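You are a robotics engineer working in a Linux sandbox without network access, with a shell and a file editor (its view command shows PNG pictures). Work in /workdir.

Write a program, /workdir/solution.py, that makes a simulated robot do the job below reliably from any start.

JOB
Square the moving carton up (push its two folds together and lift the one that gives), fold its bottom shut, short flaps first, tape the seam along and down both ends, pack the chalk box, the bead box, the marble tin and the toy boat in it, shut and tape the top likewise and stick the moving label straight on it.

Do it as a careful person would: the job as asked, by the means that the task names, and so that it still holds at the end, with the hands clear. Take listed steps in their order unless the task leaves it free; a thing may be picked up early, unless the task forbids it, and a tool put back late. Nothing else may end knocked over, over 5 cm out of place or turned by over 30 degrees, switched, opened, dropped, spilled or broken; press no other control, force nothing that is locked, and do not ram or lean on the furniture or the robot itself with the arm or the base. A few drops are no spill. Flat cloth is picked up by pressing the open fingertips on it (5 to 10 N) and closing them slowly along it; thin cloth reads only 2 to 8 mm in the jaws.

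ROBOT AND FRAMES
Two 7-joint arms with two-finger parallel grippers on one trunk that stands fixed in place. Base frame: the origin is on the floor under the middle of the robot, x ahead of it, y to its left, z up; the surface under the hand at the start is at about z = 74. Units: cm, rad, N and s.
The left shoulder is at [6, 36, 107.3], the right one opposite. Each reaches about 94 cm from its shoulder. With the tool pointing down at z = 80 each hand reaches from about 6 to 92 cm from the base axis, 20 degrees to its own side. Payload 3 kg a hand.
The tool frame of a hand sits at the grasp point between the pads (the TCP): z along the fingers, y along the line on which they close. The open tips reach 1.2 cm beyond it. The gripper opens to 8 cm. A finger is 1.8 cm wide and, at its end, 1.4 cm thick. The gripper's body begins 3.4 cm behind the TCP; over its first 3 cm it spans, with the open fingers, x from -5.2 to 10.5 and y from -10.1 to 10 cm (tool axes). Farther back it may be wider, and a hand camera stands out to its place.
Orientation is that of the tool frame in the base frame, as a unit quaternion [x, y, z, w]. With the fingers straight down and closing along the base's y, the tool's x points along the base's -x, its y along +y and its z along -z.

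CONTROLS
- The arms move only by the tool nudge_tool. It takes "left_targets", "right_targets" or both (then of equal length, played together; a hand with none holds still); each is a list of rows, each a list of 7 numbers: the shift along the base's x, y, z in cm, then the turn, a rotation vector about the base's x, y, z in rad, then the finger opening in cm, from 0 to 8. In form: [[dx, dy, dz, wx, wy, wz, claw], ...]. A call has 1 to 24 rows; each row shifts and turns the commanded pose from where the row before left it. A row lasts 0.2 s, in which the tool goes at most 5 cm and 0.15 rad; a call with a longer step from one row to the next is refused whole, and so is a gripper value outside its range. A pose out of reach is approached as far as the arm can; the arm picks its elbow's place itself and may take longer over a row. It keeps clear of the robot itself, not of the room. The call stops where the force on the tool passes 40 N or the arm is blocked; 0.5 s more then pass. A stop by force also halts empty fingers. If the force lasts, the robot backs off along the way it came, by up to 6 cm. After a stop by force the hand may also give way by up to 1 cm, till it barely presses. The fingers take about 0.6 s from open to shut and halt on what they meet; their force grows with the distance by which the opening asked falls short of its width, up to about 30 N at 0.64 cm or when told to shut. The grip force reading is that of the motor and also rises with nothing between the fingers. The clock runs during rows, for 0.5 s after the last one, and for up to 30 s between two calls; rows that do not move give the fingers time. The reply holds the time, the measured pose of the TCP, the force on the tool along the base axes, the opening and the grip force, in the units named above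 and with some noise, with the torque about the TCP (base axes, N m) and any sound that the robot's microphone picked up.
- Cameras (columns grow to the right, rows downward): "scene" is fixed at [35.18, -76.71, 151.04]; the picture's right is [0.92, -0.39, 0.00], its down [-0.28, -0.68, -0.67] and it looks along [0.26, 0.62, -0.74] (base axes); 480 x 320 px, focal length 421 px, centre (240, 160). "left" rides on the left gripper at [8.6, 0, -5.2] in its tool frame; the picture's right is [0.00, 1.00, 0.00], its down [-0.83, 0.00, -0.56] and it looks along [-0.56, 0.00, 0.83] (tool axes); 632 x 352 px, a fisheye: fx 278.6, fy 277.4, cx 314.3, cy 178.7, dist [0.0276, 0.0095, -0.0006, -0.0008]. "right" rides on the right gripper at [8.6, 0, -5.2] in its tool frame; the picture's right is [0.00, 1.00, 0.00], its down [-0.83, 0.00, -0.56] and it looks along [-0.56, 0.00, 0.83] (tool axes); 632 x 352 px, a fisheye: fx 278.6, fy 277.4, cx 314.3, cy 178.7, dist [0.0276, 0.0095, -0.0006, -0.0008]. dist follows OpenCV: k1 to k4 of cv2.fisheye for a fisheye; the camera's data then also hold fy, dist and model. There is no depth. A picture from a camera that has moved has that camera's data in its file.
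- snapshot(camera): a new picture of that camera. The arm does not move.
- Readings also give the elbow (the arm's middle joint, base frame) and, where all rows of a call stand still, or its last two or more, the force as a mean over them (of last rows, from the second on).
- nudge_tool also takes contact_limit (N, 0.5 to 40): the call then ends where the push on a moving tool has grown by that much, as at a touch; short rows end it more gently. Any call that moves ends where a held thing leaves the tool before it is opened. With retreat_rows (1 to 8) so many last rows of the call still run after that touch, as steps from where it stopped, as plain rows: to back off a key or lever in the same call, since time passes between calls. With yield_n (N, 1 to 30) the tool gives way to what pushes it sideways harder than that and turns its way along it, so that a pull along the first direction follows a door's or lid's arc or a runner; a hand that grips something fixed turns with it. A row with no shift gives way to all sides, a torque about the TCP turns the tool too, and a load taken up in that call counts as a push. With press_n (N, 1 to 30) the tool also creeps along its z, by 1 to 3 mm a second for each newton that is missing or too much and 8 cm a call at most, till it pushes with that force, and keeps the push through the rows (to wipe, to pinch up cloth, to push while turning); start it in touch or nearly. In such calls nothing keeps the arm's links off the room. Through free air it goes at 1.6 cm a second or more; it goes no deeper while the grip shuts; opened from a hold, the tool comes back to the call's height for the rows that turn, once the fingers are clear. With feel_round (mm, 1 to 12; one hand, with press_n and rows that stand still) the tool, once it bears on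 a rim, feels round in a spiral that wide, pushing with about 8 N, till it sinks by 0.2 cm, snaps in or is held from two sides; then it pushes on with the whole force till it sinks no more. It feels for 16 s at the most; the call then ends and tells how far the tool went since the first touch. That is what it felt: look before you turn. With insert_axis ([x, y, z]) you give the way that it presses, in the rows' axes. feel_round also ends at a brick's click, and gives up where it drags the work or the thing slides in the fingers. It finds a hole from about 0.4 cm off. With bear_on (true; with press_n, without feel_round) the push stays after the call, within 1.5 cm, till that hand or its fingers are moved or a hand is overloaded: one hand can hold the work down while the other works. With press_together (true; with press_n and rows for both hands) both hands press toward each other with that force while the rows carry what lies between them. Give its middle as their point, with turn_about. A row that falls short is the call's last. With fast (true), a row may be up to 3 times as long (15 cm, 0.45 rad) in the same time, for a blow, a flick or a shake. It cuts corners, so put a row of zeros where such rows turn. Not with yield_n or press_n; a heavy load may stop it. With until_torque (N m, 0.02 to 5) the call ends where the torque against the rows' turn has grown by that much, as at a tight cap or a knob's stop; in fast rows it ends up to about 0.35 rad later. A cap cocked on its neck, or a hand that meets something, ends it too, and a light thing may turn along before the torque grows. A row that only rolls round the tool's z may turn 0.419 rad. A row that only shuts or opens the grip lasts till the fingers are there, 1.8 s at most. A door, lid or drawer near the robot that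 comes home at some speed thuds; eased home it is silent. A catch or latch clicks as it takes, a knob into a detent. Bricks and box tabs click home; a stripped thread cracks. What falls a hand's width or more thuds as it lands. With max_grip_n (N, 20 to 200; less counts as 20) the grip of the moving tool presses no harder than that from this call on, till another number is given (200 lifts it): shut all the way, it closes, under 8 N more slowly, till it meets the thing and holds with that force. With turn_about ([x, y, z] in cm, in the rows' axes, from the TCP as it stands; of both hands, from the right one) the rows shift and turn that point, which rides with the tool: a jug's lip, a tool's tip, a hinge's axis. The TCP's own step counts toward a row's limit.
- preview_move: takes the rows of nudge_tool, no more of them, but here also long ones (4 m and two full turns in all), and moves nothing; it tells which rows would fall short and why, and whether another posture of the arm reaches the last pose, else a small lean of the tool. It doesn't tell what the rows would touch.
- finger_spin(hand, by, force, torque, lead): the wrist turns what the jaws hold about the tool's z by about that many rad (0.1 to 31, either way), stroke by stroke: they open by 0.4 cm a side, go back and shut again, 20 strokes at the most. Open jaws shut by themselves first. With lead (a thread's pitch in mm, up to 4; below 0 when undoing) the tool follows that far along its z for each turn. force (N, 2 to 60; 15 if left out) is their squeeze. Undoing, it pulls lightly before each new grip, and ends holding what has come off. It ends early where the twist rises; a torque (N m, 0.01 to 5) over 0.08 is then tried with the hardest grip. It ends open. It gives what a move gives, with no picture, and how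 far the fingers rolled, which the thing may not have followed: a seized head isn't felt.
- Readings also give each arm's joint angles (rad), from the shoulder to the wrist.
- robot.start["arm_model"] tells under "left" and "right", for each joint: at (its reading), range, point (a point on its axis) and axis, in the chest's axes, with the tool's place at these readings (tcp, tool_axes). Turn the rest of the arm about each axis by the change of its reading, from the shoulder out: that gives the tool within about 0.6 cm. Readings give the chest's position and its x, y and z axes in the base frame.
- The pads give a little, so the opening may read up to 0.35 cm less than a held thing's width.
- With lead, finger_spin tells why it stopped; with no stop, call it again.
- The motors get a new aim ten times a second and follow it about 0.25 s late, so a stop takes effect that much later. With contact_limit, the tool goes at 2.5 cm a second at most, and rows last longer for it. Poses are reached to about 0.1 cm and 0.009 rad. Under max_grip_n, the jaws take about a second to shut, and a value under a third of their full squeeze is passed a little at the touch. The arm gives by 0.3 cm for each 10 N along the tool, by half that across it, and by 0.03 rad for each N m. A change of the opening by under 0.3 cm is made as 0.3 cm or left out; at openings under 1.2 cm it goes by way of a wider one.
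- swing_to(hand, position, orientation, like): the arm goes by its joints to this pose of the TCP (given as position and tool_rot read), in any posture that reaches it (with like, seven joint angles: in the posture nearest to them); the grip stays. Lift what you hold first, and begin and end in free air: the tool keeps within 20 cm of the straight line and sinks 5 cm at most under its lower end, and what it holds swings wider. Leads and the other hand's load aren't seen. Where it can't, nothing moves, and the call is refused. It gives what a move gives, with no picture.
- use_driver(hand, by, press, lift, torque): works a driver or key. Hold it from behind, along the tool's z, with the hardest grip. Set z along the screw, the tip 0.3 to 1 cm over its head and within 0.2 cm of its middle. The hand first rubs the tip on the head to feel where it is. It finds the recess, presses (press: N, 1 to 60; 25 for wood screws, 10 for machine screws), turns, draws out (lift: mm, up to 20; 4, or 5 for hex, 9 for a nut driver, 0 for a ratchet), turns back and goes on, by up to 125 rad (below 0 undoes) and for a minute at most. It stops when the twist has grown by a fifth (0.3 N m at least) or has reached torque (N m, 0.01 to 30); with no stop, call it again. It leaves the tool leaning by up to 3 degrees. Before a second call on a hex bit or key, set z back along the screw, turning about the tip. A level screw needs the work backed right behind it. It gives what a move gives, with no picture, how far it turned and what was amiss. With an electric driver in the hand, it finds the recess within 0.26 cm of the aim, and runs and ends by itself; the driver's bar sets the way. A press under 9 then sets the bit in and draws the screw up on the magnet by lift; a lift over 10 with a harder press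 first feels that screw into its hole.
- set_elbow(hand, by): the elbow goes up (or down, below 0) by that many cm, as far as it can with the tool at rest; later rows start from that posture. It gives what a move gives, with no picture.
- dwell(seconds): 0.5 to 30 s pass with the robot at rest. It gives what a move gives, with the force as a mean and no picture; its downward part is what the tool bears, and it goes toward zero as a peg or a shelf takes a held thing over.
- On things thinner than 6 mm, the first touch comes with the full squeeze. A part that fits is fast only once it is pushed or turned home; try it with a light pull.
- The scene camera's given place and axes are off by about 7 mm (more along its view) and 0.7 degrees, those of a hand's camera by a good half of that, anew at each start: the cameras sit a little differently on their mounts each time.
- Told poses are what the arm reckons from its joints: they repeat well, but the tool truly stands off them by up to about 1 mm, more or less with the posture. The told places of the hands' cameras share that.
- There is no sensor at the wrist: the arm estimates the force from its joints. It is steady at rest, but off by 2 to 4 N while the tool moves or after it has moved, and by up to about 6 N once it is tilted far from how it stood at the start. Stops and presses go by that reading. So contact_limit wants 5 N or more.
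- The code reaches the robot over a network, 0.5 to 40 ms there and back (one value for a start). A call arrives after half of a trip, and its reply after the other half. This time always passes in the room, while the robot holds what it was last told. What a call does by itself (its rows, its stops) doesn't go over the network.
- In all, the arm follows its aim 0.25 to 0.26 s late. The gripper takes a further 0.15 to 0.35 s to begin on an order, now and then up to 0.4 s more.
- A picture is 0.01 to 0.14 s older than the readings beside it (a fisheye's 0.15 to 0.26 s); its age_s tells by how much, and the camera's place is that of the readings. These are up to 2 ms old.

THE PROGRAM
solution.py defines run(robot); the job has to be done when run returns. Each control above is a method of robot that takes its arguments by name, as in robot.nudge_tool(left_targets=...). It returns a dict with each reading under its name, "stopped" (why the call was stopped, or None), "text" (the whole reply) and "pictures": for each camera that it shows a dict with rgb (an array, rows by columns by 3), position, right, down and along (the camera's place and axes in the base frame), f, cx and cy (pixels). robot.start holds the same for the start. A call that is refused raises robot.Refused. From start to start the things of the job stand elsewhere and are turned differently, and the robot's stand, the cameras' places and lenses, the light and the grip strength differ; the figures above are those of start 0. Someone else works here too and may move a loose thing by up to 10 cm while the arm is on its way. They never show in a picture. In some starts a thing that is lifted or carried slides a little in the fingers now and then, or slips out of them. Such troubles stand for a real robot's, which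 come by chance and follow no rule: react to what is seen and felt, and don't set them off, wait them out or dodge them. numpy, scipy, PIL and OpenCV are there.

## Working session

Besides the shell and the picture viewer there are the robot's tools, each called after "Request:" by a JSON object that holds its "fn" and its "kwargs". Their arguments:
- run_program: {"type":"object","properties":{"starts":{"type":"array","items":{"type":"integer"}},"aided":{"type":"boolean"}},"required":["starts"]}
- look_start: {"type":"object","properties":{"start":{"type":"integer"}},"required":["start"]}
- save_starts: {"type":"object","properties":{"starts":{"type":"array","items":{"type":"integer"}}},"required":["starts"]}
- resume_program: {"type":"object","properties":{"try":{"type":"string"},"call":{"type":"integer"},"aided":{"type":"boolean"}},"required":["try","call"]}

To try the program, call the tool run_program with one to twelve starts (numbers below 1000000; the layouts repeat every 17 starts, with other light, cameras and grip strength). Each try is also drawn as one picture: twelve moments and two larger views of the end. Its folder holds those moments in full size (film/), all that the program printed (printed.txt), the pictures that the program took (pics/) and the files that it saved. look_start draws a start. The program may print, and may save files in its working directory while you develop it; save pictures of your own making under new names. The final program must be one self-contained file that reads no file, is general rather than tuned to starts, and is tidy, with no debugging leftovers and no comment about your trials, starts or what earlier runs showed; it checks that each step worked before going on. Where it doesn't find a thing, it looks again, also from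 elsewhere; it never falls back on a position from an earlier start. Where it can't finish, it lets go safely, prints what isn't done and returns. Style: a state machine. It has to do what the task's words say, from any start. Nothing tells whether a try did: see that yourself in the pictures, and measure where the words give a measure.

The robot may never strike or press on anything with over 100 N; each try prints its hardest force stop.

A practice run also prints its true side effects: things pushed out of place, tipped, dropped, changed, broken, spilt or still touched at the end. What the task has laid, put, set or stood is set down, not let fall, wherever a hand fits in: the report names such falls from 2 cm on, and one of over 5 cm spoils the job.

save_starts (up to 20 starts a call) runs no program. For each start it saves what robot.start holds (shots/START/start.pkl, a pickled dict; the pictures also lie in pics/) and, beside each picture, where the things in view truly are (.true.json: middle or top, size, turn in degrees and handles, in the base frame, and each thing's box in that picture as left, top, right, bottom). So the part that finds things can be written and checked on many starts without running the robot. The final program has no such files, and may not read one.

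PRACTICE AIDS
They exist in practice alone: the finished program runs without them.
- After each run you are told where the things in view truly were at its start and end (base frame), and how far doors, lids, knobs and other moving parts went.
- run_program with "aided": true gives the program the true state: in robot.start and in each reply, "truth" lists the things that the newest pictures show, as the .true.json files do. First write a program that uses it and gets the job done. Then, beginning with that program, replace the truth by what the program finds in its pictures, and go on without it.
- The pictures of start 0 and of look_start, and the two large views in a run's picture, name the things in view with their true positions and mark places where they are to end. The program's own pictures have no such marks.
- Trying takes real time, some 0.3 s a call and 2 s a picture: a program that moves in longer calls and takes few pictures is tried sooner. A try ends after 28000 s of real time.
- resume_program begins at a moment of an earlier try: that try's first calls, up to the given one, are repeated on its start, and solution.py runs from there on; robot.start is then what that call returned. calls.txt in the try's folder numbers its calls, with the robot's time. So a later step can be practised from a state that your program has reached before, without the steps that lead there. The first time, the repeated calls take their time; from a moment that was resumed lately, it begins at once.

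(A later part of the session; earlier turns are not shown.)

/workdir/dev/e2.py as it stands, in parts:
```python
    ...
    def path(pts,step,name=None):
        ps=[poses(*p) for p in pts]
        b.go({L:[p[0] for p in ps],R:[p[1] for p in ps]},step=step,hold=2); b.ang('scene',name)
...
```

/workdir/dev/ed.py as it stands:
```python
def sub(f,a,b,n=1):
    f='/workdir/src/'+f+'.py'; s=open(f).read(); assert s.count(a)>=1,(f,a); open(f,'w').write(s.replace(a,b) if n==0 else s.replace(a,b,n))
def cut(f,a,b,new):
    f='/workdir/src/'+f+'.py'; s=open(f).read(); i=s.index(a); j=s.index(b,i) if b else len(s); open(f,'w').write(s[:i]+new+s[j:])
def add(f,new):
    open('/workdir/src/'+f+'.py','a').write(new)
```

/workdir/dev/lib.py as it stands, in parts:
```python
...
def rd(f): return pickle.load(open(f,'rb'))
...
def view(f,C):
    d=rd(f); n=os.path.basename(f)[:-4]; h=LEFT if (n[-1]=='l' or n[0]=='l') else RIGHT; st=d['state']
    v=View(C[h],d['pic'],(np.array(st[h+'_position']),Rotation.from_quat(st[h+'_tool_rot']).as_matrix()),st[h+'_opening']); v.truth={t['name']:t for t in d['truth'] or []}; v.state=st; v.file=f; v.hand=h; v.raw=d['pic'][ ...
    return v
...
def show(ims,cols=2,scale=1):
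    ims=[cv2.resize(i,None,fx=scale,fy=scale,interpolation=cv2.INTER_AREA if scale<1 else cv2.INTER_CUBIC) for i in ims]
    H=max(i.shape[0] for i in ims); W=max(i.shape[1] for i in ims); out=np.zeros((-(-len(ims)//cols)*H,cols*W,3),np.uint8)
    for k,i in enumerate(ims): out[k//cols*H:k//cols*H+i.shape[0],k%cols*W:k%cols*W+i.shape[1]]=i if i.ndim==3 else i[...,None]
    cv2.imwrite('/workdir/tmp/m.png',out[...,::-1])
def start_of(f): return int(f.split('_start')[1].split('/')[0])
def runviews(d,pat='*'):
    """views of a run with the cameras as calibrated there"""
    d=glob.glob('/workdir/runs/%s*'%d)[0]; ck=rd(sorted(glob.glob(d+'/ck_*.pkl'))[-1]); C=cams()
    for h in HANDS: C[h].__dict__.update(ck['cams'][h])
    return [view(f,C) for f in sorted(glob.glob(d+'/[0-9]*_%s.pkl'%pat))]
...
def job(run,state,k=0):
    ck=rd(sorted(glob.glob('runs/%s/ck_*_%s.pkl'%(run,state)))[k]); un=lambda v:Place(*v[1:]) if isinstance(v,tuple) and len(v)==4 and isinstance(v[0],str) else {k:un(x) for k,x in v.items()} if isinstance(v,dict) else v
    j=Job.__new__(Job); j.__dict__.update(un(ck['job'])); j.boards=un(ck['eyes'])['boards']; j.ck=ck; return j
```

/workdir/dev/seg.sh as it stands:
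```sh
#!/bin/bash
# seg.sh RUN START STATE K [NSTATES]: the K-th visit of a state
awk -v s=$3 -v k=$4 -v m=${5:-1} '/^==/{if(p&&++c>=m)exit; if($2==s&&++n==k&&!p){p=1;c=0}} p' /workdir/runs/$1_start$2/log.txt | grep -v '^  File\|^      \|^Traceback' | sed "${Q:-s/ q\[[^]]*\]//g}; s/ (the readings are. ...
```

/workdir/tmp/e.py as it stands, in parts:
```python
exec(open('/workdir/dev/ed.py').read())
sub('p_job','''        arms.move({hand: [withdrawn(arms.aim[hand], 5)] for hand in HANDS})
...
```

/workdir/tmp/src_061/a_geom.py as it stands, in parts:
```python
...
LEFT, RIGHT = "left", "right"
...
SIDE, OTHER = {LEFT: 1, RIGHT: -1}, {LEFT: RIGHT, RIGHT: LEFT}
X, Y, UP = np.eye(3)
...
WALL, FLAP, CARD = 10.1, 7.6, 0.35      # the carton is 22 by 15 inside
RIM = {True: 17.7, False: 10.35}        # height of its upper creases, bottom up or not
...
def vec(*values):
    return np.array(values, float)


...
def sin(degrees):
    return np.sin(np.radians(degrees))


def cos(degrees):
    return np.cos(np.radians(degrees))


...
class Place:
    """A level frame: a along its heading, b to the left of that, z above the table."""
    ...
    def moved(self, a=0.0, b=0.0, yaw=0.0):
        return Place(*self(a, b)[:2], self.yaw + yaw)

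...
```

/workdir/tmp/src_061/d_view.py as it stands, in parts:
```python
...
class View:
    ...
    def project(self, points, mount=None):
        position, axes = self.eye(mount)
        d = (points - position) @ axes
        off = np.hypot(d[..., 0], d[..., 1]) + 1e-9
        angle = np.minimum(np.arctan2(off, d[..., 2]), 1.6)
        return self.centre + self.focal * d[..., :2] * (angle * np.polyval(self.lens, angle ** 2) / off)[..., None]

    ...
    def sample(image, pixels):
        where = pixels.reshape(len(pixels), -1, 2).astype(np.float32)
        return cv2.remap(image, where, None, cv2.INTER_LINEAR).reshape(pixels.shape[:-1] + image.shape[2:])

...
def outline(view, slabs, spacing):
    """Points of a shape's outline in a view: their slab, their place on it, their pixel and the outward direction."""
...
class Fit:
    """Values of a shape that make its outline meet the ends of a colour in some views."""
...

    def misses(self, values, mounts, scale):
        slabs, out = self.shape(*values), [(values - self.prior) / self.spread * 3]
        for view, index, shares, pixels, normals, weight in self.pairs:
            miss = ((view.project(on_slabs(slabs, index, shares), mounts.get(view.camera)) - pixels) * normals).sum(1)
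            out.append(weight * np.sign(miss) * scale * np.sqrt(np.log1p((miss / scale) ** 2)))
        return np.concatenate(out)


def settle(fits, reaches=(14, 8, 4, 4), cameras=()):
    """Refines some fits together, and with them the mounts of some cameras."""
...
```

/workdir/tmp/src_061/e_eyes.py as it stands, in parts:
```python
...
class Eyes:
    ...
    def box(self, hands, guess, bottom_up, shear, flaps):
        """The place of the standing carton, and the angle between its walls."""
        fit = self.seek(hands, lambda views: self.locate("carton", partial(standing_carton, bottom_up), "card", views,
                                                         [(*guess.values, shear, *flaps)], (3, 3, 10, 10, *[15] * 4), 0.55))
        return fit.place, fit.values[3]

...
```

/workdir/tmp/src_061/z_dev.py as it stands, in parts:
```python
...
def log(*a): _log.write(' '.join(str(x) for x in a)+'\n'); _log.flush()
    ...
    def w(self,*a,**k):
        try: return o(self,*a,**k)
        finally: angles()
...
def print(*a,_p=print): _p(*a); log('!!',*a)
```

```bash
cd /workdir; cat > tmp/t.py <<'E'
exec(open('/workdir/dev/lib.py').read())
ims=[]
for s in (43,44,45,47):
    vs=runviews('061_start%d'%s,'check_seam_?'); j=job('061_start%d'%s,'turn_over'); box=j.box
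    for v in vs[:2]:
        side=SIDE[v.hand]; B,Z=np.meshgrid(np.arange(-8,8,.05),np.arange(1,-11,-.05))
        im=v.sample(v.raw,v.project(box(side*11.35,0,18.05)+B[...,None]*box.b+Z[...,None]*UP)).copy()
        for z in range(0,11): cv2.line(im,(0,20+20*z),(20 if z%5 else 60,20+20*z),(0,255,255),1)
        ims.append(im)
show(ims,4,1)
E
python3 tmp/t.py
```

```text
(no output)
```

View /workdir/tmp/m.png

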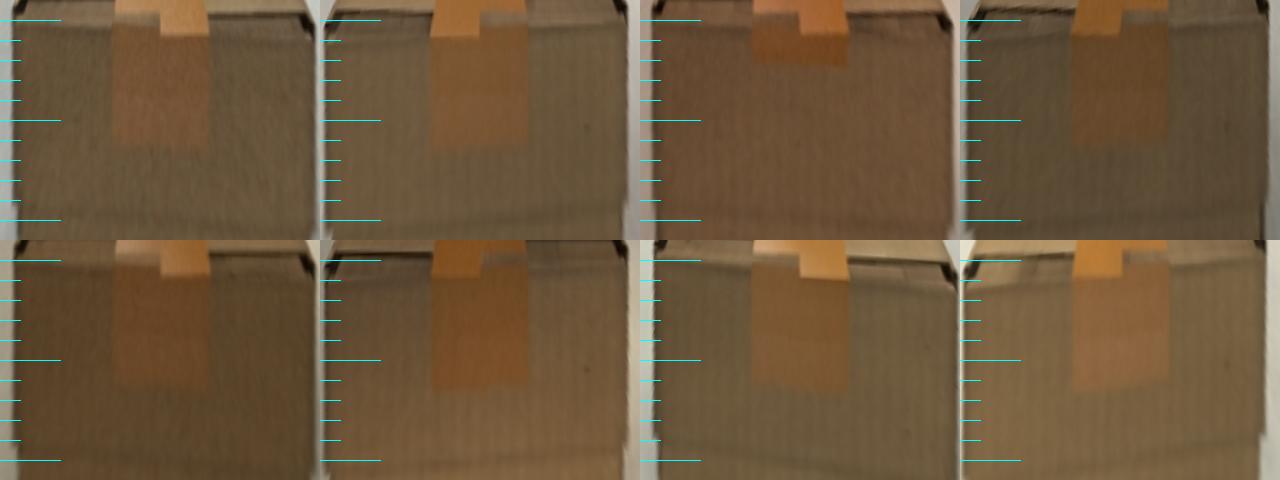

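```bash
cd /workdir; for s in 44 43 47 45; do dev/seg.sh 061 $s tape 1 | grep '^#' | tail -12 | head -10 | cut -c1-100; echo; done
```

```text
#146 223s L[58.3 7.8 94.5] F[0.6 2.5 2.0] o6.0 
#147 225s L[58.3 7.8 93.4] F[0.1 4.2 11.8] o6.0 
#148 226s R[36.5 21.9 99.2] F[-2.6 1.0 -2.6] o2.2 
#149 227s R[36.6 21.8 99.2] F[-2.6 0.6 -3.1] o2.2 
#150 228s R[36.8 21.5 99.3] F[-2.3 0.0 -1.7] o2.2 
#151 229s R[36.8 21.4 99.3] F[-4.2 2.1 -0.5] o2.2 
#152 230s R[37.0 21.2 99.4] F[-5.2 3.0 2.0] o2.2 
#153 232s R[37.0 21.2 99.5] F[-6.8 4.7 2.6] o2.2 
#154 235s R[37.3 21.1 94.0] F[-1.7 -0.4 -1.3] o2.2 heard: rip
#155 238s R[45.0 12.4 105.1] F[-3.3 1.9 -1.1] o2.2 heard: snap

#143 227s L[59.5 -2.7 94.5] F[-0.4 -0.5 0.9] o6.0 
#144 229s L[59.5 -2.7 93.3] F[-0.6 0.2 8.3] o6.0 
#145 231s R[39.6 14.0 99.2] F[-1.0 1.1 -5.4] o2.2 
#146 232s R[39.7 13.8 99.2] F[0.0 0.9 -6.3] o2.2 
#147 233s R[39.8 13.6 99.3] F[-0.6 0.5 -6.5] o2.2 
#148 234s R[40.0 13.5 99.3] F[-2.3 0.7 -4.7] o2.2 
#149 235s R[40.0 13.4 99.3] F[-3.4 3.6 -3.3] o2.2 heard: rip
#150 236s R[40.0 13.2 99.3] F[-4.1 5.1 -2.5] o2.2 
#151 238s R[40.3 13.2 94.0] F[-1.8 2.7 -4.7] o2.2 heard: rip
#152 242s R[46.9 3.8 105.3] F[-4.4 5.4 -1.2] o2.2 heard: snap

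#152 238s R[36.9 19.4 99.1] F[0.8 -2.1 -1.5] o2.2 
#153 239s L[58.3 4.9 94.5] F[2.0 -0.9 -0.5] o6.0 
#154 241s L[58.4 4.9 93.4] F[0.0 1.6 16.3] o6.0 
#155 242s R[37.0 19.3 99.1] F[2.1 -2.4 -3.3] o2.2 
#156 244s R[37.1 19.1 99.1] F[2.0 -1.7 -3.4] o2.2 
#157 245s R[37.4 18.9 99.1] F[2.1 -3.2 -3.5] o2.2 
#158 246s R[37.4 18.8 99.2] F[-0.2 0.0 -2.1] o2.2 
#159 247s R[37.4 18.7 99.2] F[-1.7 1.8 -1.3] o2.2 heard: rip
#160 249s R[38.0 19.0 93.9] F[-3.2 3.9 -1.0] o2.2 heard: rip
#161 252s R[45.5 10.7 105.0] F[-5.6 6.8 5.1] o2.2 heard: snap

#141 224s R[39.3 15.8 99.3] F[1.2 -3.7 -2.4] o2.2 
#142 225s L[59.1 -1.0 94.5] F[-0.5 1.7 1.8] o6.0 
#143 227s L[59.2 -1.0 93.3] F[-0.9 2.5 12.8] o6.0 
#144 228s R[39.5 15.5 99.3] F[1.4 -2.6 -2.2] o2.2 
#145 230s R[39.6 15.3 99.3] F[0.9 -1.9 -1.4] o2.2 
#146 231s R[39.8 15.2 99.3] F[0.4 -2.0 -1.6] o2.2 
#147 232s R[39.8 15.0 99.3] F[-1.3 0.1 -0.5] o2.2 
#148 233s R[39.9 14.9 99.4] F[-2.0 1.6 0.3] o2.2 heard: rip
#149 235s R[39.9 14.9 94.1] F[-1.5 0.8 -0.4] o2.2 heard: rip
#150 239s R[46.4 5.6 105.2] F[-2.0 1.1 2.8] o2.2 heard: snap
```

```bash
cd /workdir; ls runs/002_start1 runs/003_start0 | head -40 | tr '\n' ' '; cat > tmp/t.py <<'E'
exec(open('/workdir/dev/lib.py').read())
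best=[]
for f in glob.glob('runs/06[13]_*/[0-9]*.pkl'):
    d=rd(f)
    for t in d['truth'] or []:
        if 'leaflet' in t['name']:
            b=t['box']; best.append(((b[2]-b[0])*(b[3]-b[1]),f,t))
best.sort(key=lambda b:-b[0]); print(best[0]); 
show([rd(b[1])['pic']['rgb'] for b in best[:40:20]],2,1)
L={}
for a,f,t in best: L[start_of(f)%17]=t['centre'],t['yaw'],t['size']
print(L)
E
python3 tmp/t.py
```

```text
runs/002_start1: pics  runs/003_start0: calls.txt film film.png gun_top.pkl gun_top.png gun_top2.pkl gun_top2.png label.pkl label.png leaf.pkl leaf.png pics printed.txt solution.py Traceback (most recent call last):
  File "/workdir/tmp/t.py", line 7, in <module>
    b=t['box']; best.append(((b[2]-b[0])*(b[3]-b[1]),f,t))
      ~^^^^^^^
KeyError: 'box'
```

View /workdir/tmp/m.png

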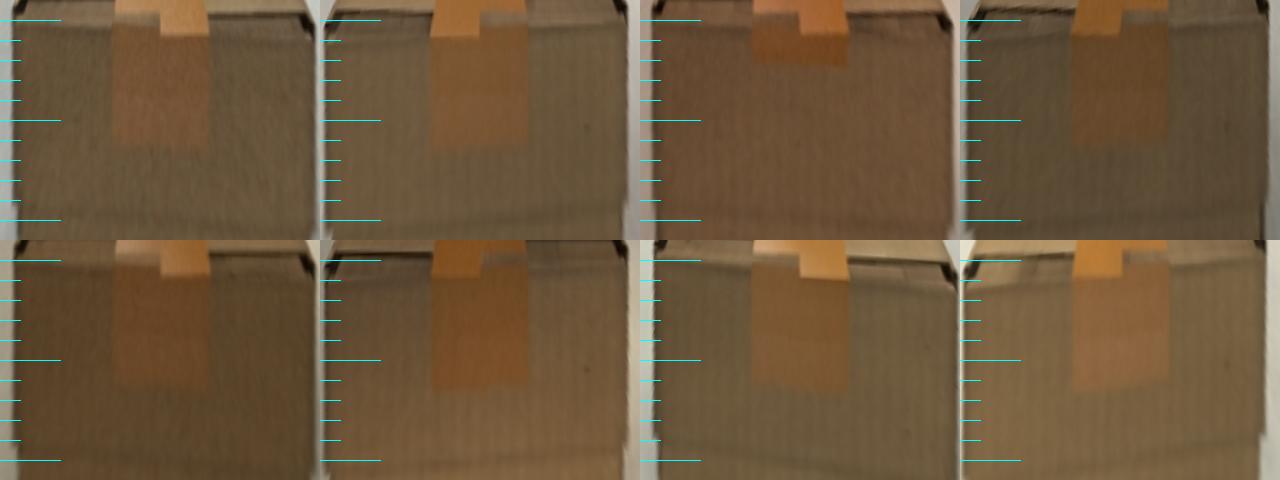

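View /workdir/runs/003_start0/leaf.png

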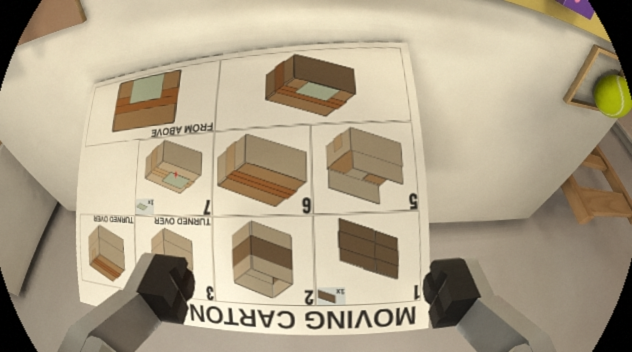

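```bash
cd /workdir; cat > tmp/flap.py <<'E'
exec(open('/workdir/dev/lib.py').read())
def contrast(view, points, along):
    pixels = view.project(points); d = view.project(points + 0.1 * along) - pixels
    n = d[..., ::-1] * vec(1, -1) / np.linalg.norm(d, axis=-1, keepdims=True)
    light=np.log(view.rgb+4)
    step = np.linalg.norm(view.sample(light, pixels + 1.5 * n) - view.sample(light, pixels - 1.5 * n), axis=-1)
    return np.minimum(step, CAP), view.sample(view.free, pixels)
def scan(views, box, rim):
    angles = np.arange(-100, 95, 1.5); out=[]
    for outward, half, width in ((box.b,7.5,10.75),(-box.a,11,7.25),(-box.b,7.5,10.75),(box.a,11,7.25)):
        side=np.cross(UP,outward); up=(np.outer(cos(angles),UP)-np.outer(sin(angles),outward))[:,None]
        crease=box(0,0,rim)+(half+.17)*outward
        parts=[(crease+FLAP*up+np.linspace(-.9,.9,12)[:,None]*width*side,side)]+[(crease+np.linspace(.4,.95,6)[:,None]*FLAP*up+s*width*side,up) for s in(1,-1)]
        num=den=0
        for v in views:
            for p,al in parts:
                c,f=contrast(v,p,al); num=num+(c*f).sum(1); den=den+f.sum(1)
        sc=num/(den+4); out.append((angles[np.argmax(sc)],sc.max()/CAP))
    return out
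data=[]
for d in sorted(glob.glob('runs/06[13]_start*')):
    n=os.path.basename(d)
    vs=[v for p in('check_open_?','spread_?','check_seam_?','pack_toy_?') for v in runviews(n,p)]
    vs.sort(key=lambda v:int(os.path.basename(v.file)[:3]))
    for l,r in zip(vs,vs[1:]):
        if l.hand==LEFT and r.hand==RIGHT and int(os.path.basename(r.file)[:3])-int(os.path.basename(l.file)[:3])==1 and 'pack' not in l.file:
            T={**l.truth,**r.truth}; fl={k:t for k,t in T.items() if 'flap' in k}
            hi=max(t['centre'][2] for t in fl.values()); bu=hi>90
            fl={k:t for k,t in fl.items() if ('bottom' if bu else 'top') in k}
            if len(fl)<4 or 'moving carton' not in T: continue
            c=T['moving carton']; w=Place(*c['centre'][:2],c['yaw']+180).moved(b=7.675)
            order=[]
            for o in (w.b,-w.a,-w.b,w.a): order.append(max(fl.values(),key=lambda t:(vec(*t['centre'])-w())@o)['now'])
            f=settle([Fit(partial(standing_carton,bu),'card',[l,r],(*w.values,90,*order),(3,3,10,10,15,15,15,15))])
            for v in (l,r): v.raw=None
            data.append((n[-2:],os.path.basename(l.file)[:-6],[l,r],f.place,bu,order,f.values[3:],f.agreement))
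for CAP in (0.15,0.3):
  print(CAP); errs=[]
  for n,nm,vs,box,bu,order,fv,ag in data:
    s=scan(vs,box,RIM[bu]); e=np.array([a for a,_ in s])-order; errs.append(np.abs(e).max())
    if np.abs(e).max()>8: print(n,nm,np.round(order),'scan',[(round(a),round(c,2)) for a,c in s],'%.2f'%ag)
  print(len(errs),np.sort(np.round(errs)))
print([(n,np.round(o).tolist()) for n,nm,vs,box,bu,o,fv,ag in data if n in('43','44')])
E
python3 tmp/flap.py
```

```text
0.15
43 073_check_open [-24.  -2. -24.   0.] scan [(-43, np.float32(0.72)), (-28, np.float32(0.47)), (24, np.float32(0.87)), (28, np.float32(0.56))] 0.09
43 082_check_open [-24.  57. -24.  57.] scan [(-46, np.float32(0.62)), (-34, np.float32(0.53)), (24, np.float32(0.85)), (-2, np.float32(0.55))] 0.06
43 170_check_seam [90. 90. 90. 90.] scan [(-48, np.float32(0.56)), (68, np.float32(0.54)), (12, np.float32(0.42)), (-2, np.float32(0.6))] 0.07
43 208_spread [-64. -61. -62. -62.] scan [(17, np.float32(0.86)), (86, np.float32(0.74)), (16, np.float32(0.86)), (88, np.float32(0.78))] 0.93
43 309_check_open [-64. -61. -61. -62.] scan [(16, np.float32(0.86)), (71, np.float32(0.73)), (-61, np.float32(0.89)), (86, np.float32(0.79))] 0.93
43 318_check_open [-64.  54. -61.  53.] scan [(-61, np.float32(0.8)), (65, np.float32(0.75)), (-61, np.float32(0.82)), (68, np.float32(0.73))] 0.95
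44 077_check_open [-24.  -2. -24.  -1.] scan [(78, np.float32(0.67)), (-18, np.float32(0.59)), (23, np.float32(0.86)), (10, np.float32(0.61))] 0.09
44 086_check_open [-24.  57. -24.  58.] scan [(77, np.float32(0.63)), (-28, np.float32(0.59)), (74, np.float32(0.76)), (32, np.float32(0.57))] 0.08
44 175_check_seam [90. 90. 90. 90.] scan [(12, np.float32(0.65)), (11, np.float32(0.61)), (6, np.float32(0.57)), (0, np.float32(0.79))] 0.07
44 229_spread [-65.   0. -62.   0.] scan [(-66, np.float32(0.8)), (88, np.float32(0.74)), (-62, np.float32(0.77)), (82, np.float32(0.79))] 0.96
44 253_spread [-68.   0. -65.   0.] scan [(-70, np.float32(0.88)), (86, np.float32(0.74)), (-67, np.float32(0.9)), (83, np.float32(0.78))] 0.95
44 270_spread [-70. -60. -68. -62.] scan [(17, np.float32(0.86)), (84, np.float32(0.74)), (16, np.float32(0.86)), (82, np.float32(0.8))] 0.89
44 370_check_open [-70. -60. -68. -62.] scan [(16, np.float32(0.86)), (77, np.float32(0.79)), (-67, np.float32(0.86)), (82, np.float32(0.79))] 0.88
44 379_check_open [-70.  55. -68.  55.] scan [(-70, np.float32(0.83)), (74, np.float32(0.75)), (-70, np.float32(0.86)), (72, np.float32(0.82))] 0.93
45 071_check_open [-24.  -1. -24.   0.] scan [(-1, np.float32(0.63)), (-38, np.float32(0.63)), (24, np.float32(0.87)), (-7, np.float32(0.61))] 0.11
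45 080_check_open [-24.  58. -24.  57.] scan [(80, np.float32(0.63)), (-38, np.float32(0.64)), (24, np.float32(0.73)), (-6, np.float32(0.6))] 0.06
45 168_check_seam [90. 90. 90. 90.] scan [(-52, np.float32(0.69)), (94, np.float32(0.73)), (-19, np.float32(0.74)), (32, np.float32(0.7))] 0.06
45 211_spread [-65. -61. -62. -61.] scan [(17, np.float32(0.86)), (88, np.float32(0.71)), (16, np.float32(0.86)), (89, np.float32(0.78))] 0.92
45 312_check_open [-65. -61. -62. -61.] scan [(14, np.float32(0.86)), (-64, np.float32(0.79)), (17, np.float32(0.84)), (78, np.float32(0.81))] 0.91
45 321_check_open [-65.  55. -62.  53.] scan [(-64, np.float32(0.83)), (76, np.float32(0.76)), (-64, np.float32(0.9)), (66, np.float32(0.74))] 0.91
46 081_check_open [-24.   0. -24.  -1.] scan [(77, np.float32(0.66)), (-28, np.float32(0.62)), (24, np.float32(0.87)), (32, np.float32(0.62))] 0.09
46 090_check_open [-24.  57. -24.  57.] scan [(-49, np.float32(0.69)), (-31, np.float32(0.59)), (24, np.float32(0.87)), (46, np.float32(0.68))] 0.05
46 111_check_open [-24.  88.  24.  78.] scan [(64, np.float32(0.7)), (-30, np.float32(0.56)), (22, np.float32(0.9)), (-66, np.float32(0.53))] 0.22
46 128_check_open [-18.  89.  44.  84.] scan [(-60, np.float32(0.63)), (-54, np.float32(0.61)), (16, np.float32(0.83)), (44, np.float32(0.59))] 0.13
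47 083_check_open [-24.  -1. -24.  -1.] scan [(77, np.float32(0.68)), (-31, np.float32(0.58)), (24, np.float32(0.87)), (41, np.float32(0.61))] 0.09
47 092_check_open [-24.  57. -24.  57.] scan [(78, np.float32(0.71)), (-18, np.float32(0.58)), (24, np.float32(0.87)), (30, np.float32(0.64))] 0.05
47 179_check_seam [90. 90. 90. 90.] scan [(-98, np.float32(0.59)), (-28, np.float32(0.56)), (78, np.float32(0.53)), (-76, np.float32(0.61))] 0.07
47 225_spread [-64. -60. -62. -63.] scan [(-66, np.float32(0.89)), (82, np.float32(0.72)), (-61, np.float32(0.92)), (86, np.float32(0.73))] 0.93
47 314_check_open [-64. -60. -62. -63.] scan [(-66, np.float32(0.91)), (78, np.float32(0.77)), (-62, np.float32(0.86)), (80, np.float32(0.78))] 0.94
47 323_check_open [-64.  54. -62.  52.] scan [(-66, np.float32(0.87)), (60, np.float32(0.73)), (-62, np.float32(0.9)), (72, np.float32(0.72))] 0.93
48 111_check_open [-24.  -1. -25.  -1.] scan [(-54, np.float32(0.66)), (-28, np.float32(0.66)), (23, np.float32(0.87)), (40, np.float32(0.66))] 0.10
48 120_check_open [-24.  57. -25.  58.] scan [(-60, np.float32(0.69)), (-26, np.float32(0.63)), (24, np.float32(0.86)), (40, np.float32(0.65))] 0.05
49 083_check_open [-24.  -1. -24.  -1.] scan [(-62, np.float32(0.65)), (-28, np.float32(0.65)), (23, np.float32(0.87)), (41, np.float32(0.63))] 0.09
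49 092_check_open [-24.  57. -24.  57.] scan [(76, np.float32(0.65)), (-32, np.float32(0.65)), (23, np.float32(0.84)), (52, np.float32(0.68))] 0.05
50 063_check_open [-24.  -1. -24.  -1.] scan [(77, np.float32(0.58)), (-22, np.float32(0.56)), (23, np.float32(0.87)), (-2, np.float32(0.58))] 0.10
50 072_check_open [-24.  57. -24.  58.] scan [(78, np.float32(0.62)), (-100, np.float32(0.54)), (28, np.float32(0.87)), (41, np.float32(0.56))] 0.07
45 405_check_seam [89. 90. 89. 90.] scan [(16, np.float32(0.86)), (71, np.float32(0.57)), (16, np.float32(0.86)), (66, np.float32(0.52))] 0.95
41 [  1.   2.   2.   3.  15.  19.  20.  21.  47.  48.  49.  49.  73.  83.  86.  88.  88.  89.  91.  99. 101. 101. 101. 101. 102. 103. 104. 138. 140. 142. 142. 143. 143. 144. 145. 148. 149. 150. 150. 157. 188.]
0.3
43 073_check_open [-24.  -2. -24.   0.] scan [(-42, np.float32(0.59)), (-30, np.float32(0.38)), (24, np.float32(0.84)), (-10, np.float32(0.44))] 0.09
43 082_check_open [-24.  57. -24.  57.] scan [(78, np.float32(0.48)), (90, np.float32(0.44)), (24, np.float32(0.81)), (-2, np.float32(0.45))] 0.06
43 170_check_seam [90. 90. 90. 90.] scan [(-64, np.float32(0.42)), (65, np.float32(0.42)), (14, np.float32(0.32)), (-2, np.float32(0.5))] 0.07
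43 208_spread [-64. -61. -62. -62.] scan [(17, np.float32(0.86)), (83, np.float32(0.63)), (16, np.float32(0.77)), (-64, np.float32(0.61))] 0.93
43 309_check_open [-64. -61. -61. -62.] scan [(16, np.float32(0.86)), (78, np.float32(0.63)), (17, np.float32(0.86)), (82, np.float32(0.7))] 0.93
43 318_check_open [-64.  54. -61.  53.] scan [(-58, np.float32(0.74)), (65, np.float32(0.66)), (-62, np.float32(0.65)), (66, np.float32(0.62))] 0.95
44 077_check_open [-24.  -2. -24.  -1.] scan [(78, np.float32(0.56)), (-18, np.float32(0.44)), (26, np.float32(0.83)), (4, np.float32(0.49))] 0.09
44 086_check_open [-24.  57. -24.  58.] scan [(78, np.float32(0.52)), (-26, np.float32(0.41)), (74, np.float32(0.65)), (32, np.float32(0.46))] 0.08
44 175_check_seam [90. 90. 90. 90.] scan [(12, np.float32(0.5)), (-24, np.float32(0.48)), (-25, np.float32(0.51)), (0, np.float32(0.73))] 0.07
44 229_spread [-65.   0. -62.   0.] scan [(-70, np.float32(0.7)), (84, np.float32(0.59)), (-66, np.float32(0.63)), (82, np.float32(0.68))] 0.96
44 253_spread [-68.   0. -65.   0.] scan [(-70, np.float32(0.8)), (86, np.float32(0.61)), (-67, np.float32(0.73)), (83, np.float32(0.63))] 0.95
44 270_spread [-70. -60. -68. -62.] scan [(17, np.float32(0.86)), (84, np.float32(0.58)), (16, np.float32(0.8)), (82, np.float32(0.67))] 0.89
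44 370_check_open [-70. -60. -68. -62.] scan [(17, np.float32(0.86)), (82, np.float32(0.64)), (16, np.float32(0.8)), (76, np.float32(0.69))] 0.88
44 379_check_open [-70.  55. -68.  55.] scan [(-70, np.float32(0.72)), (74, np.float32(0.64)), (17, np.float32(0.62)), (74, np.float32(0.73))] 0.93
45 071_check_open [-24.  -1. -24.   0.] scan [(80, np.float32(0.54)), (-38, np.float32(0.51)), (24, np.float32(0.86)), (0, np.float32(0.46))] 0.11
45 080_check_open [-24.  58. -24.  57.] scan [(78, np.float32(0.52)), (-38, np.float32(0.52)), (26, np.float32(0.66)), (-2, np.float32(0.44))] 0.06
45 168_check_seam [90. 90. 90. 90.] scan [(-52, np.float32(0.56)), (94, np.float32(0.58)), (-19, np.float32(0.63)), (52, np.float32(0.56))] 0.06
45 211_spread [-65. -61. -62. -61.] scan [(17, np.float32(0.86)), (88, np.float32(0.56)), (16, np.float32(0.76)), (89, np.float32(0.59))] 0.92
45 312_check_open [-65. -61. -62. -61.] scan [(16, np.float32(0.86)), (-64, np.float32(0.71)), (17, np.float32(0.78)), (77, np.float32(0.73))] 0.91
45 321_check_open [-65.  55. -62.  53.] scan [(-73, np.float32(0.7)), (77, np.float32(0.66)), (-64, np.float32(0.75)), (72, np.float32(0.65))] 0.91
46 081_check_open [-24.   0. -24.  -1.] scan [(77, np.float32(0.55)), (-31, np.float32(0.49)), (24, np.float32(0.87)), (47, np.float32(0.48))] 0.09
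46 090_check_open [-24.  57. -24.  57.] scan [(77, np.float32(0.57)), (-31, np.float32(0.5)), (24, np.float32(0.83)), (47, np.float32(0.51))] 0.05
46 111_check_open [-24.  88.  24.  78.] scan [(64, np.float32(0.61)), (-4, np.float32(0.48)), (22, np.float32(0.82)), (-4, np.float32(0.42))] 0.22
46 128_check_open [-18.  89.  44.  84.] scan [(-60, np.float32(0.5)), (-66, np.float32(0.46)), (16, np.float32(0.72)), (2, np.float32(0.48))] 0.13
47 083_check_open [-24.  -1. -24.  -1.] scan [(77, np.float32(0.57)), (-31, np.float32(0.45)), (24, np.float32(0.82)), (41, np.float32(0.51))] 0.09
47 092_check_open [-24.  57. -24.  57.] scan [(77, np.float32(0.57)), (-28, np.float32(0.46)), (24, np.float32(0.82)), (30, np.float32(0.54))] 0.05
47 179_check_seam [90. 90. 90. 90.] scan [(-98, np.float32(0.51)), (-22, np.float32(0.46)), (77, np.float32(0.44)), (-20, np.float32(0.49))] 0.07
47 225_spread [-64. -60. -62. -63.] scan [(17, np.float32(0.85)), (82, np.float32(0.63)), (-62, np.float32(0.81)), (84, np.float32(0.56))] 0.93
47 314_check_open [-64. -60. -62. -63.] scan [(-64, np.float32(0.82)), (78, np.float32(0.64)), (17, np.float32(0.73)), (78, np.float32(0.63))] 0.94
47 323_check_open [-64.  54. -62.  52.] scan [(-64, np.float32(0.8)), (60, np.float32(0.63)), (-64, np.float32(0.76)), (72, np.float32(0.64))] 0.93
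48 111_check_open [-24.  -1. -25.  -1.] scan [(-60, np.float32(0.54)), (-28, np.float32(0.52)), (24, np.float32(0.86)), (40, np.float32(0.49))] 0.10
48 120_check_open [-24.  57. -25.  58.] scan [(-60, np.float32(0.58)), (-30, np.float32(0.48)), (24, np.float32(0.83)), (38, np.float32(0.49))] 0.05
49 083_check_open [-24.  -1. -24.  -1.] scan [(76, np.float32(0.54)), (-28, np.float32(0.59)), (24, np.float32(0.86)), (38, np.float32(0.52))] 0.09
49 092_check_open [-24.  57. -24.  57.] scan [(76, np.float32(0.54)), (-32, np.float32(0.54)), (23, np.float32(0.75)), (54, np.float32(0.55))] 0.05
50 063_check_open [-24.  -1. -24.  -1.] scan [(78, np.float32(0.48)), (-22, np.float32(0.47)), (23, np.float32(0.81)), (-2, np.float32(0.49))] 0.10
50 072_check_open [-24.  57. -24.  58.] scan [(78, np.float32(0.51)), (-55, np.float32(0.43)), (28, np.float32(0.84)), (-10, np.float32(0.45))] 0.07
45 405_check_seam [89. 90. 89. 90.] scan [(16, np.float32(0.86)), (71, np.float32(0.51)), (16, np.float32(0.86)), (72, np.float32(0.45))] 0.95
41 [  1.   1.   2.   3.  14.  20.  22.  49.  49.  73.  84.  85.  86.  86.  92.  99.  99. 101. 101. 101. 101. 102. 102. 103. 103. 103. 104. 112. 115. 138. 141. 142. 142. 144. 144. 145. 147. 150. 154. 154. 188.]
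[('43', [-24.0, -2.0, -24.0, 0.0]), ('43', [-24.0, 57.0, -24.0, 57.0]), ('43', [90.0, 90.0, 90.0, 90.0]), ('43', [1.0, -0.0, 1.0, 0.0]), ('43', [-64.0, -61.0, -62.0, -62.0]), ('43', [-64.0, -61.0, -61.0, -62.0]), ('43', [-64.0, 54.0, -61.0, 53.0]), ('44', [-24.0, -2.0, -24.0, -1.0]), ('44', [-24.0, 57.0, -24.0, 58.0]), ('44', [90.0, 90.0, 90.0, 90.0]), ('44', [1.0, 0.0, 1.0, 0.0]), ('44', [-65.0, 0.0, -62.0, 0.0]), ('44', [-68.0, 0.0, -65.0, 0.0]), ('44', [-70.0, -60.0, -68.0, -62.0]), ('44', [-70.0, -60.0, -68.0, -62.0]), ('44', [-70.0, 55.0, -68.0, 55.0])]
```

```bash
cd /workdir; python3 - <<'E'
exec(open('/workdir/dev/ed.py').read())
sub('d_view','''    def misses(self, values''','''    def sweep(self, which, choices):
        """Takes one of the values to the best of some choices."""
        def evidence(choice):
            slabs, total = self.shape(*np.where(np.arange(len(self.values)) == which, choice, self.values)), 0
            for view, like in zip(self.views, self.likes):
                _, _, pixels, normals = outline(view, slabs, 2 * self.spacing)
                if len(pixels):
                    total += sum((view.sample(like, pixels - k * normals) - view.sample(like, pixels + k * normals)
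                                  - 0.4).sum() for k in (4, 9))
            return total

        self.values = self.values.copy()
        self.values[which] = self.prior[which] = max(choices, key=evidence)

    def misses(self, values''')
E
cat > tmp/flap.py <<'E'
exec(open('/workdir/dev/lib.py').read())
import time
def pairs(pat='runs/06[13]_start*',states=('check_open_?','spread_?','check_seam_?')):
  for d in sorted(glob.glob(pat)):
    n=os.path.basename(d)
    vs=[v for p in states for v in runviews(n,p)]
    vs.sort(key=lambda v:int(os.path.basename(v.file)[:3]))
    for l,r in zip(vs,vs[1:]):
        if l.hand==LEFT and r.hand==RIGHT and int(os.path.basename(r.file)[:3])-int(os.path.basename(l.file)[:3])==1:
            T={**l.truth,**r.truth}; fl={k:t for k,t in T.items() if 'flap' in k}
            if not fl: continue
            hi=max(t['centre'][2] for t in fl.values()); bu=hi>90
            fl={k:t for k,t in fl.items() if ('bottom' if bu else 'top') in k}
            if len(fl)<4 or 'moving carton' not in T: continue
            c=T['moving carton']; w=Place(*c['centre'][:2],c['yaw']+180).moved(b=-7.675 if bu else 7.675)
            order=[max(fl.values(),key=lambda t:(vec(*t['centre'])-w())@o)['now'] for o in (w.b,-w.a,-w.b,w.a)]
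            yield n[-2:]+' '+os.path.basename(l.file)[:-6],[l,r],w,bu,order
if __name__=='__main__':
  rng=np.random.default_rng(0); bad=tot=0; t0=time.time()
  for nm,vs,w,bu,order in pairs():
    guess=[(-25,0,-25,0),(-25,57,-25,57),(90,)*4,(-63,)*4,(0,)*4][rng.integers(5)]
    f=Fit(partial(standing_carton,bu),'card',vs,(*w.moved(.3,-.3,1).values,90,*guess),(3,3,10,10,15,15,15,15))
    for k in (4,6,5,7): f.sweep(k,[90,*range(54,-85,-6)])
    settle([f]); got=f.values[4:]; lim=vec(20,45,20,45); e=np.minimum(got,lim)-np.minimum(order,lim); tot+=1
    if np.abs(e).max()>6: bad+=1; print(nm,np.round(order),np.round(got),'%.2f'%f.agreement)
  print(bad,tot,time.time()-t0)
E
python3 tmp/flap.py | tail -25
```

```text
43 073_check_open [-24.  -2. -24.   0.] [-24.  -4. -24.  54.] 0.95
43 082_check_open [-24.  57. -24.  57.] [-24.  90. -71.  54.] 0.86
43 318_check_open [-64.  54. -61.  53.] [-65.  54. -63.  -9.] 0.95
44 077_check_open [-24.  -2. -24.  -1.] [-23.   6. -23.  90.] 0.96
44 229_spread [-65.   0. -62.   0.] [-67. -15. -65. -11.] 0.96
44 253_spread [-68.   0. -65.   0.] [-71. -16. -70. -11.] 0.95
44 379_check_open [-70.  55. -68.  55.] [-74. -15. -73. -13.] 0.92
45 071_check_open [-24.  -1. -24.   0.] [-23.  42.  90.  24.] 0.83
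45 080_check_open [-24.  58. -24.  57.] [-23.  54. -73.  54.] 0.86
45 211_spread [-65. -61. -62. -61.] [-71. -65. -66. -64.] 0.92
45 321_check_open [-65.  55. -62.  53.] [-70. -16. -67. -13.] 0.92
46 081_check_open [-24.   0. -24.  -1.] [-25.  54. -69.  97.] 0.88
46 090_check_open [-24.  57. -24.  57.] [-25.  54. -72.  54.] 0.88
46 111_check_open [-24.  88.  24.  78.] [-26.  -5.  81.  91.] 0.93
47 083_check_open [-24.  -1. -24.  -1.] [-23.  -4. -71.  54.] 0.83
47 092_check_open [-24.  57. -24.  57.] [-24.  90. -73.  54.] 0.85
47 323_check_open [-64.  54. -62.  52.] [-66.  54. -66. -16.] 0.93
48 111_check_open [-24.  -1. -25.  -1.] [-22.  -4. -75.  97.] 0.82
48 120_check_open [-24.  57. -25.  58.] [-22.  54. -75.  54.] 0.85
49 083_check_open [-24.  -1. -24.  -1.] [-24.  -4. -70.  54.] 0.88
49 092_check_open [-24.  57. -24.  57.] [-24.  54. -71.  54.] 0.88
50 063_check_open [-24.  -1. -24.  -1.] [-25.  54. -69.  54.] 0.87
50 072_check_open [-24.  57. -24.  58.] [-24.  54. -70.  54.] 0.87
23 41 27.879517316818237
```

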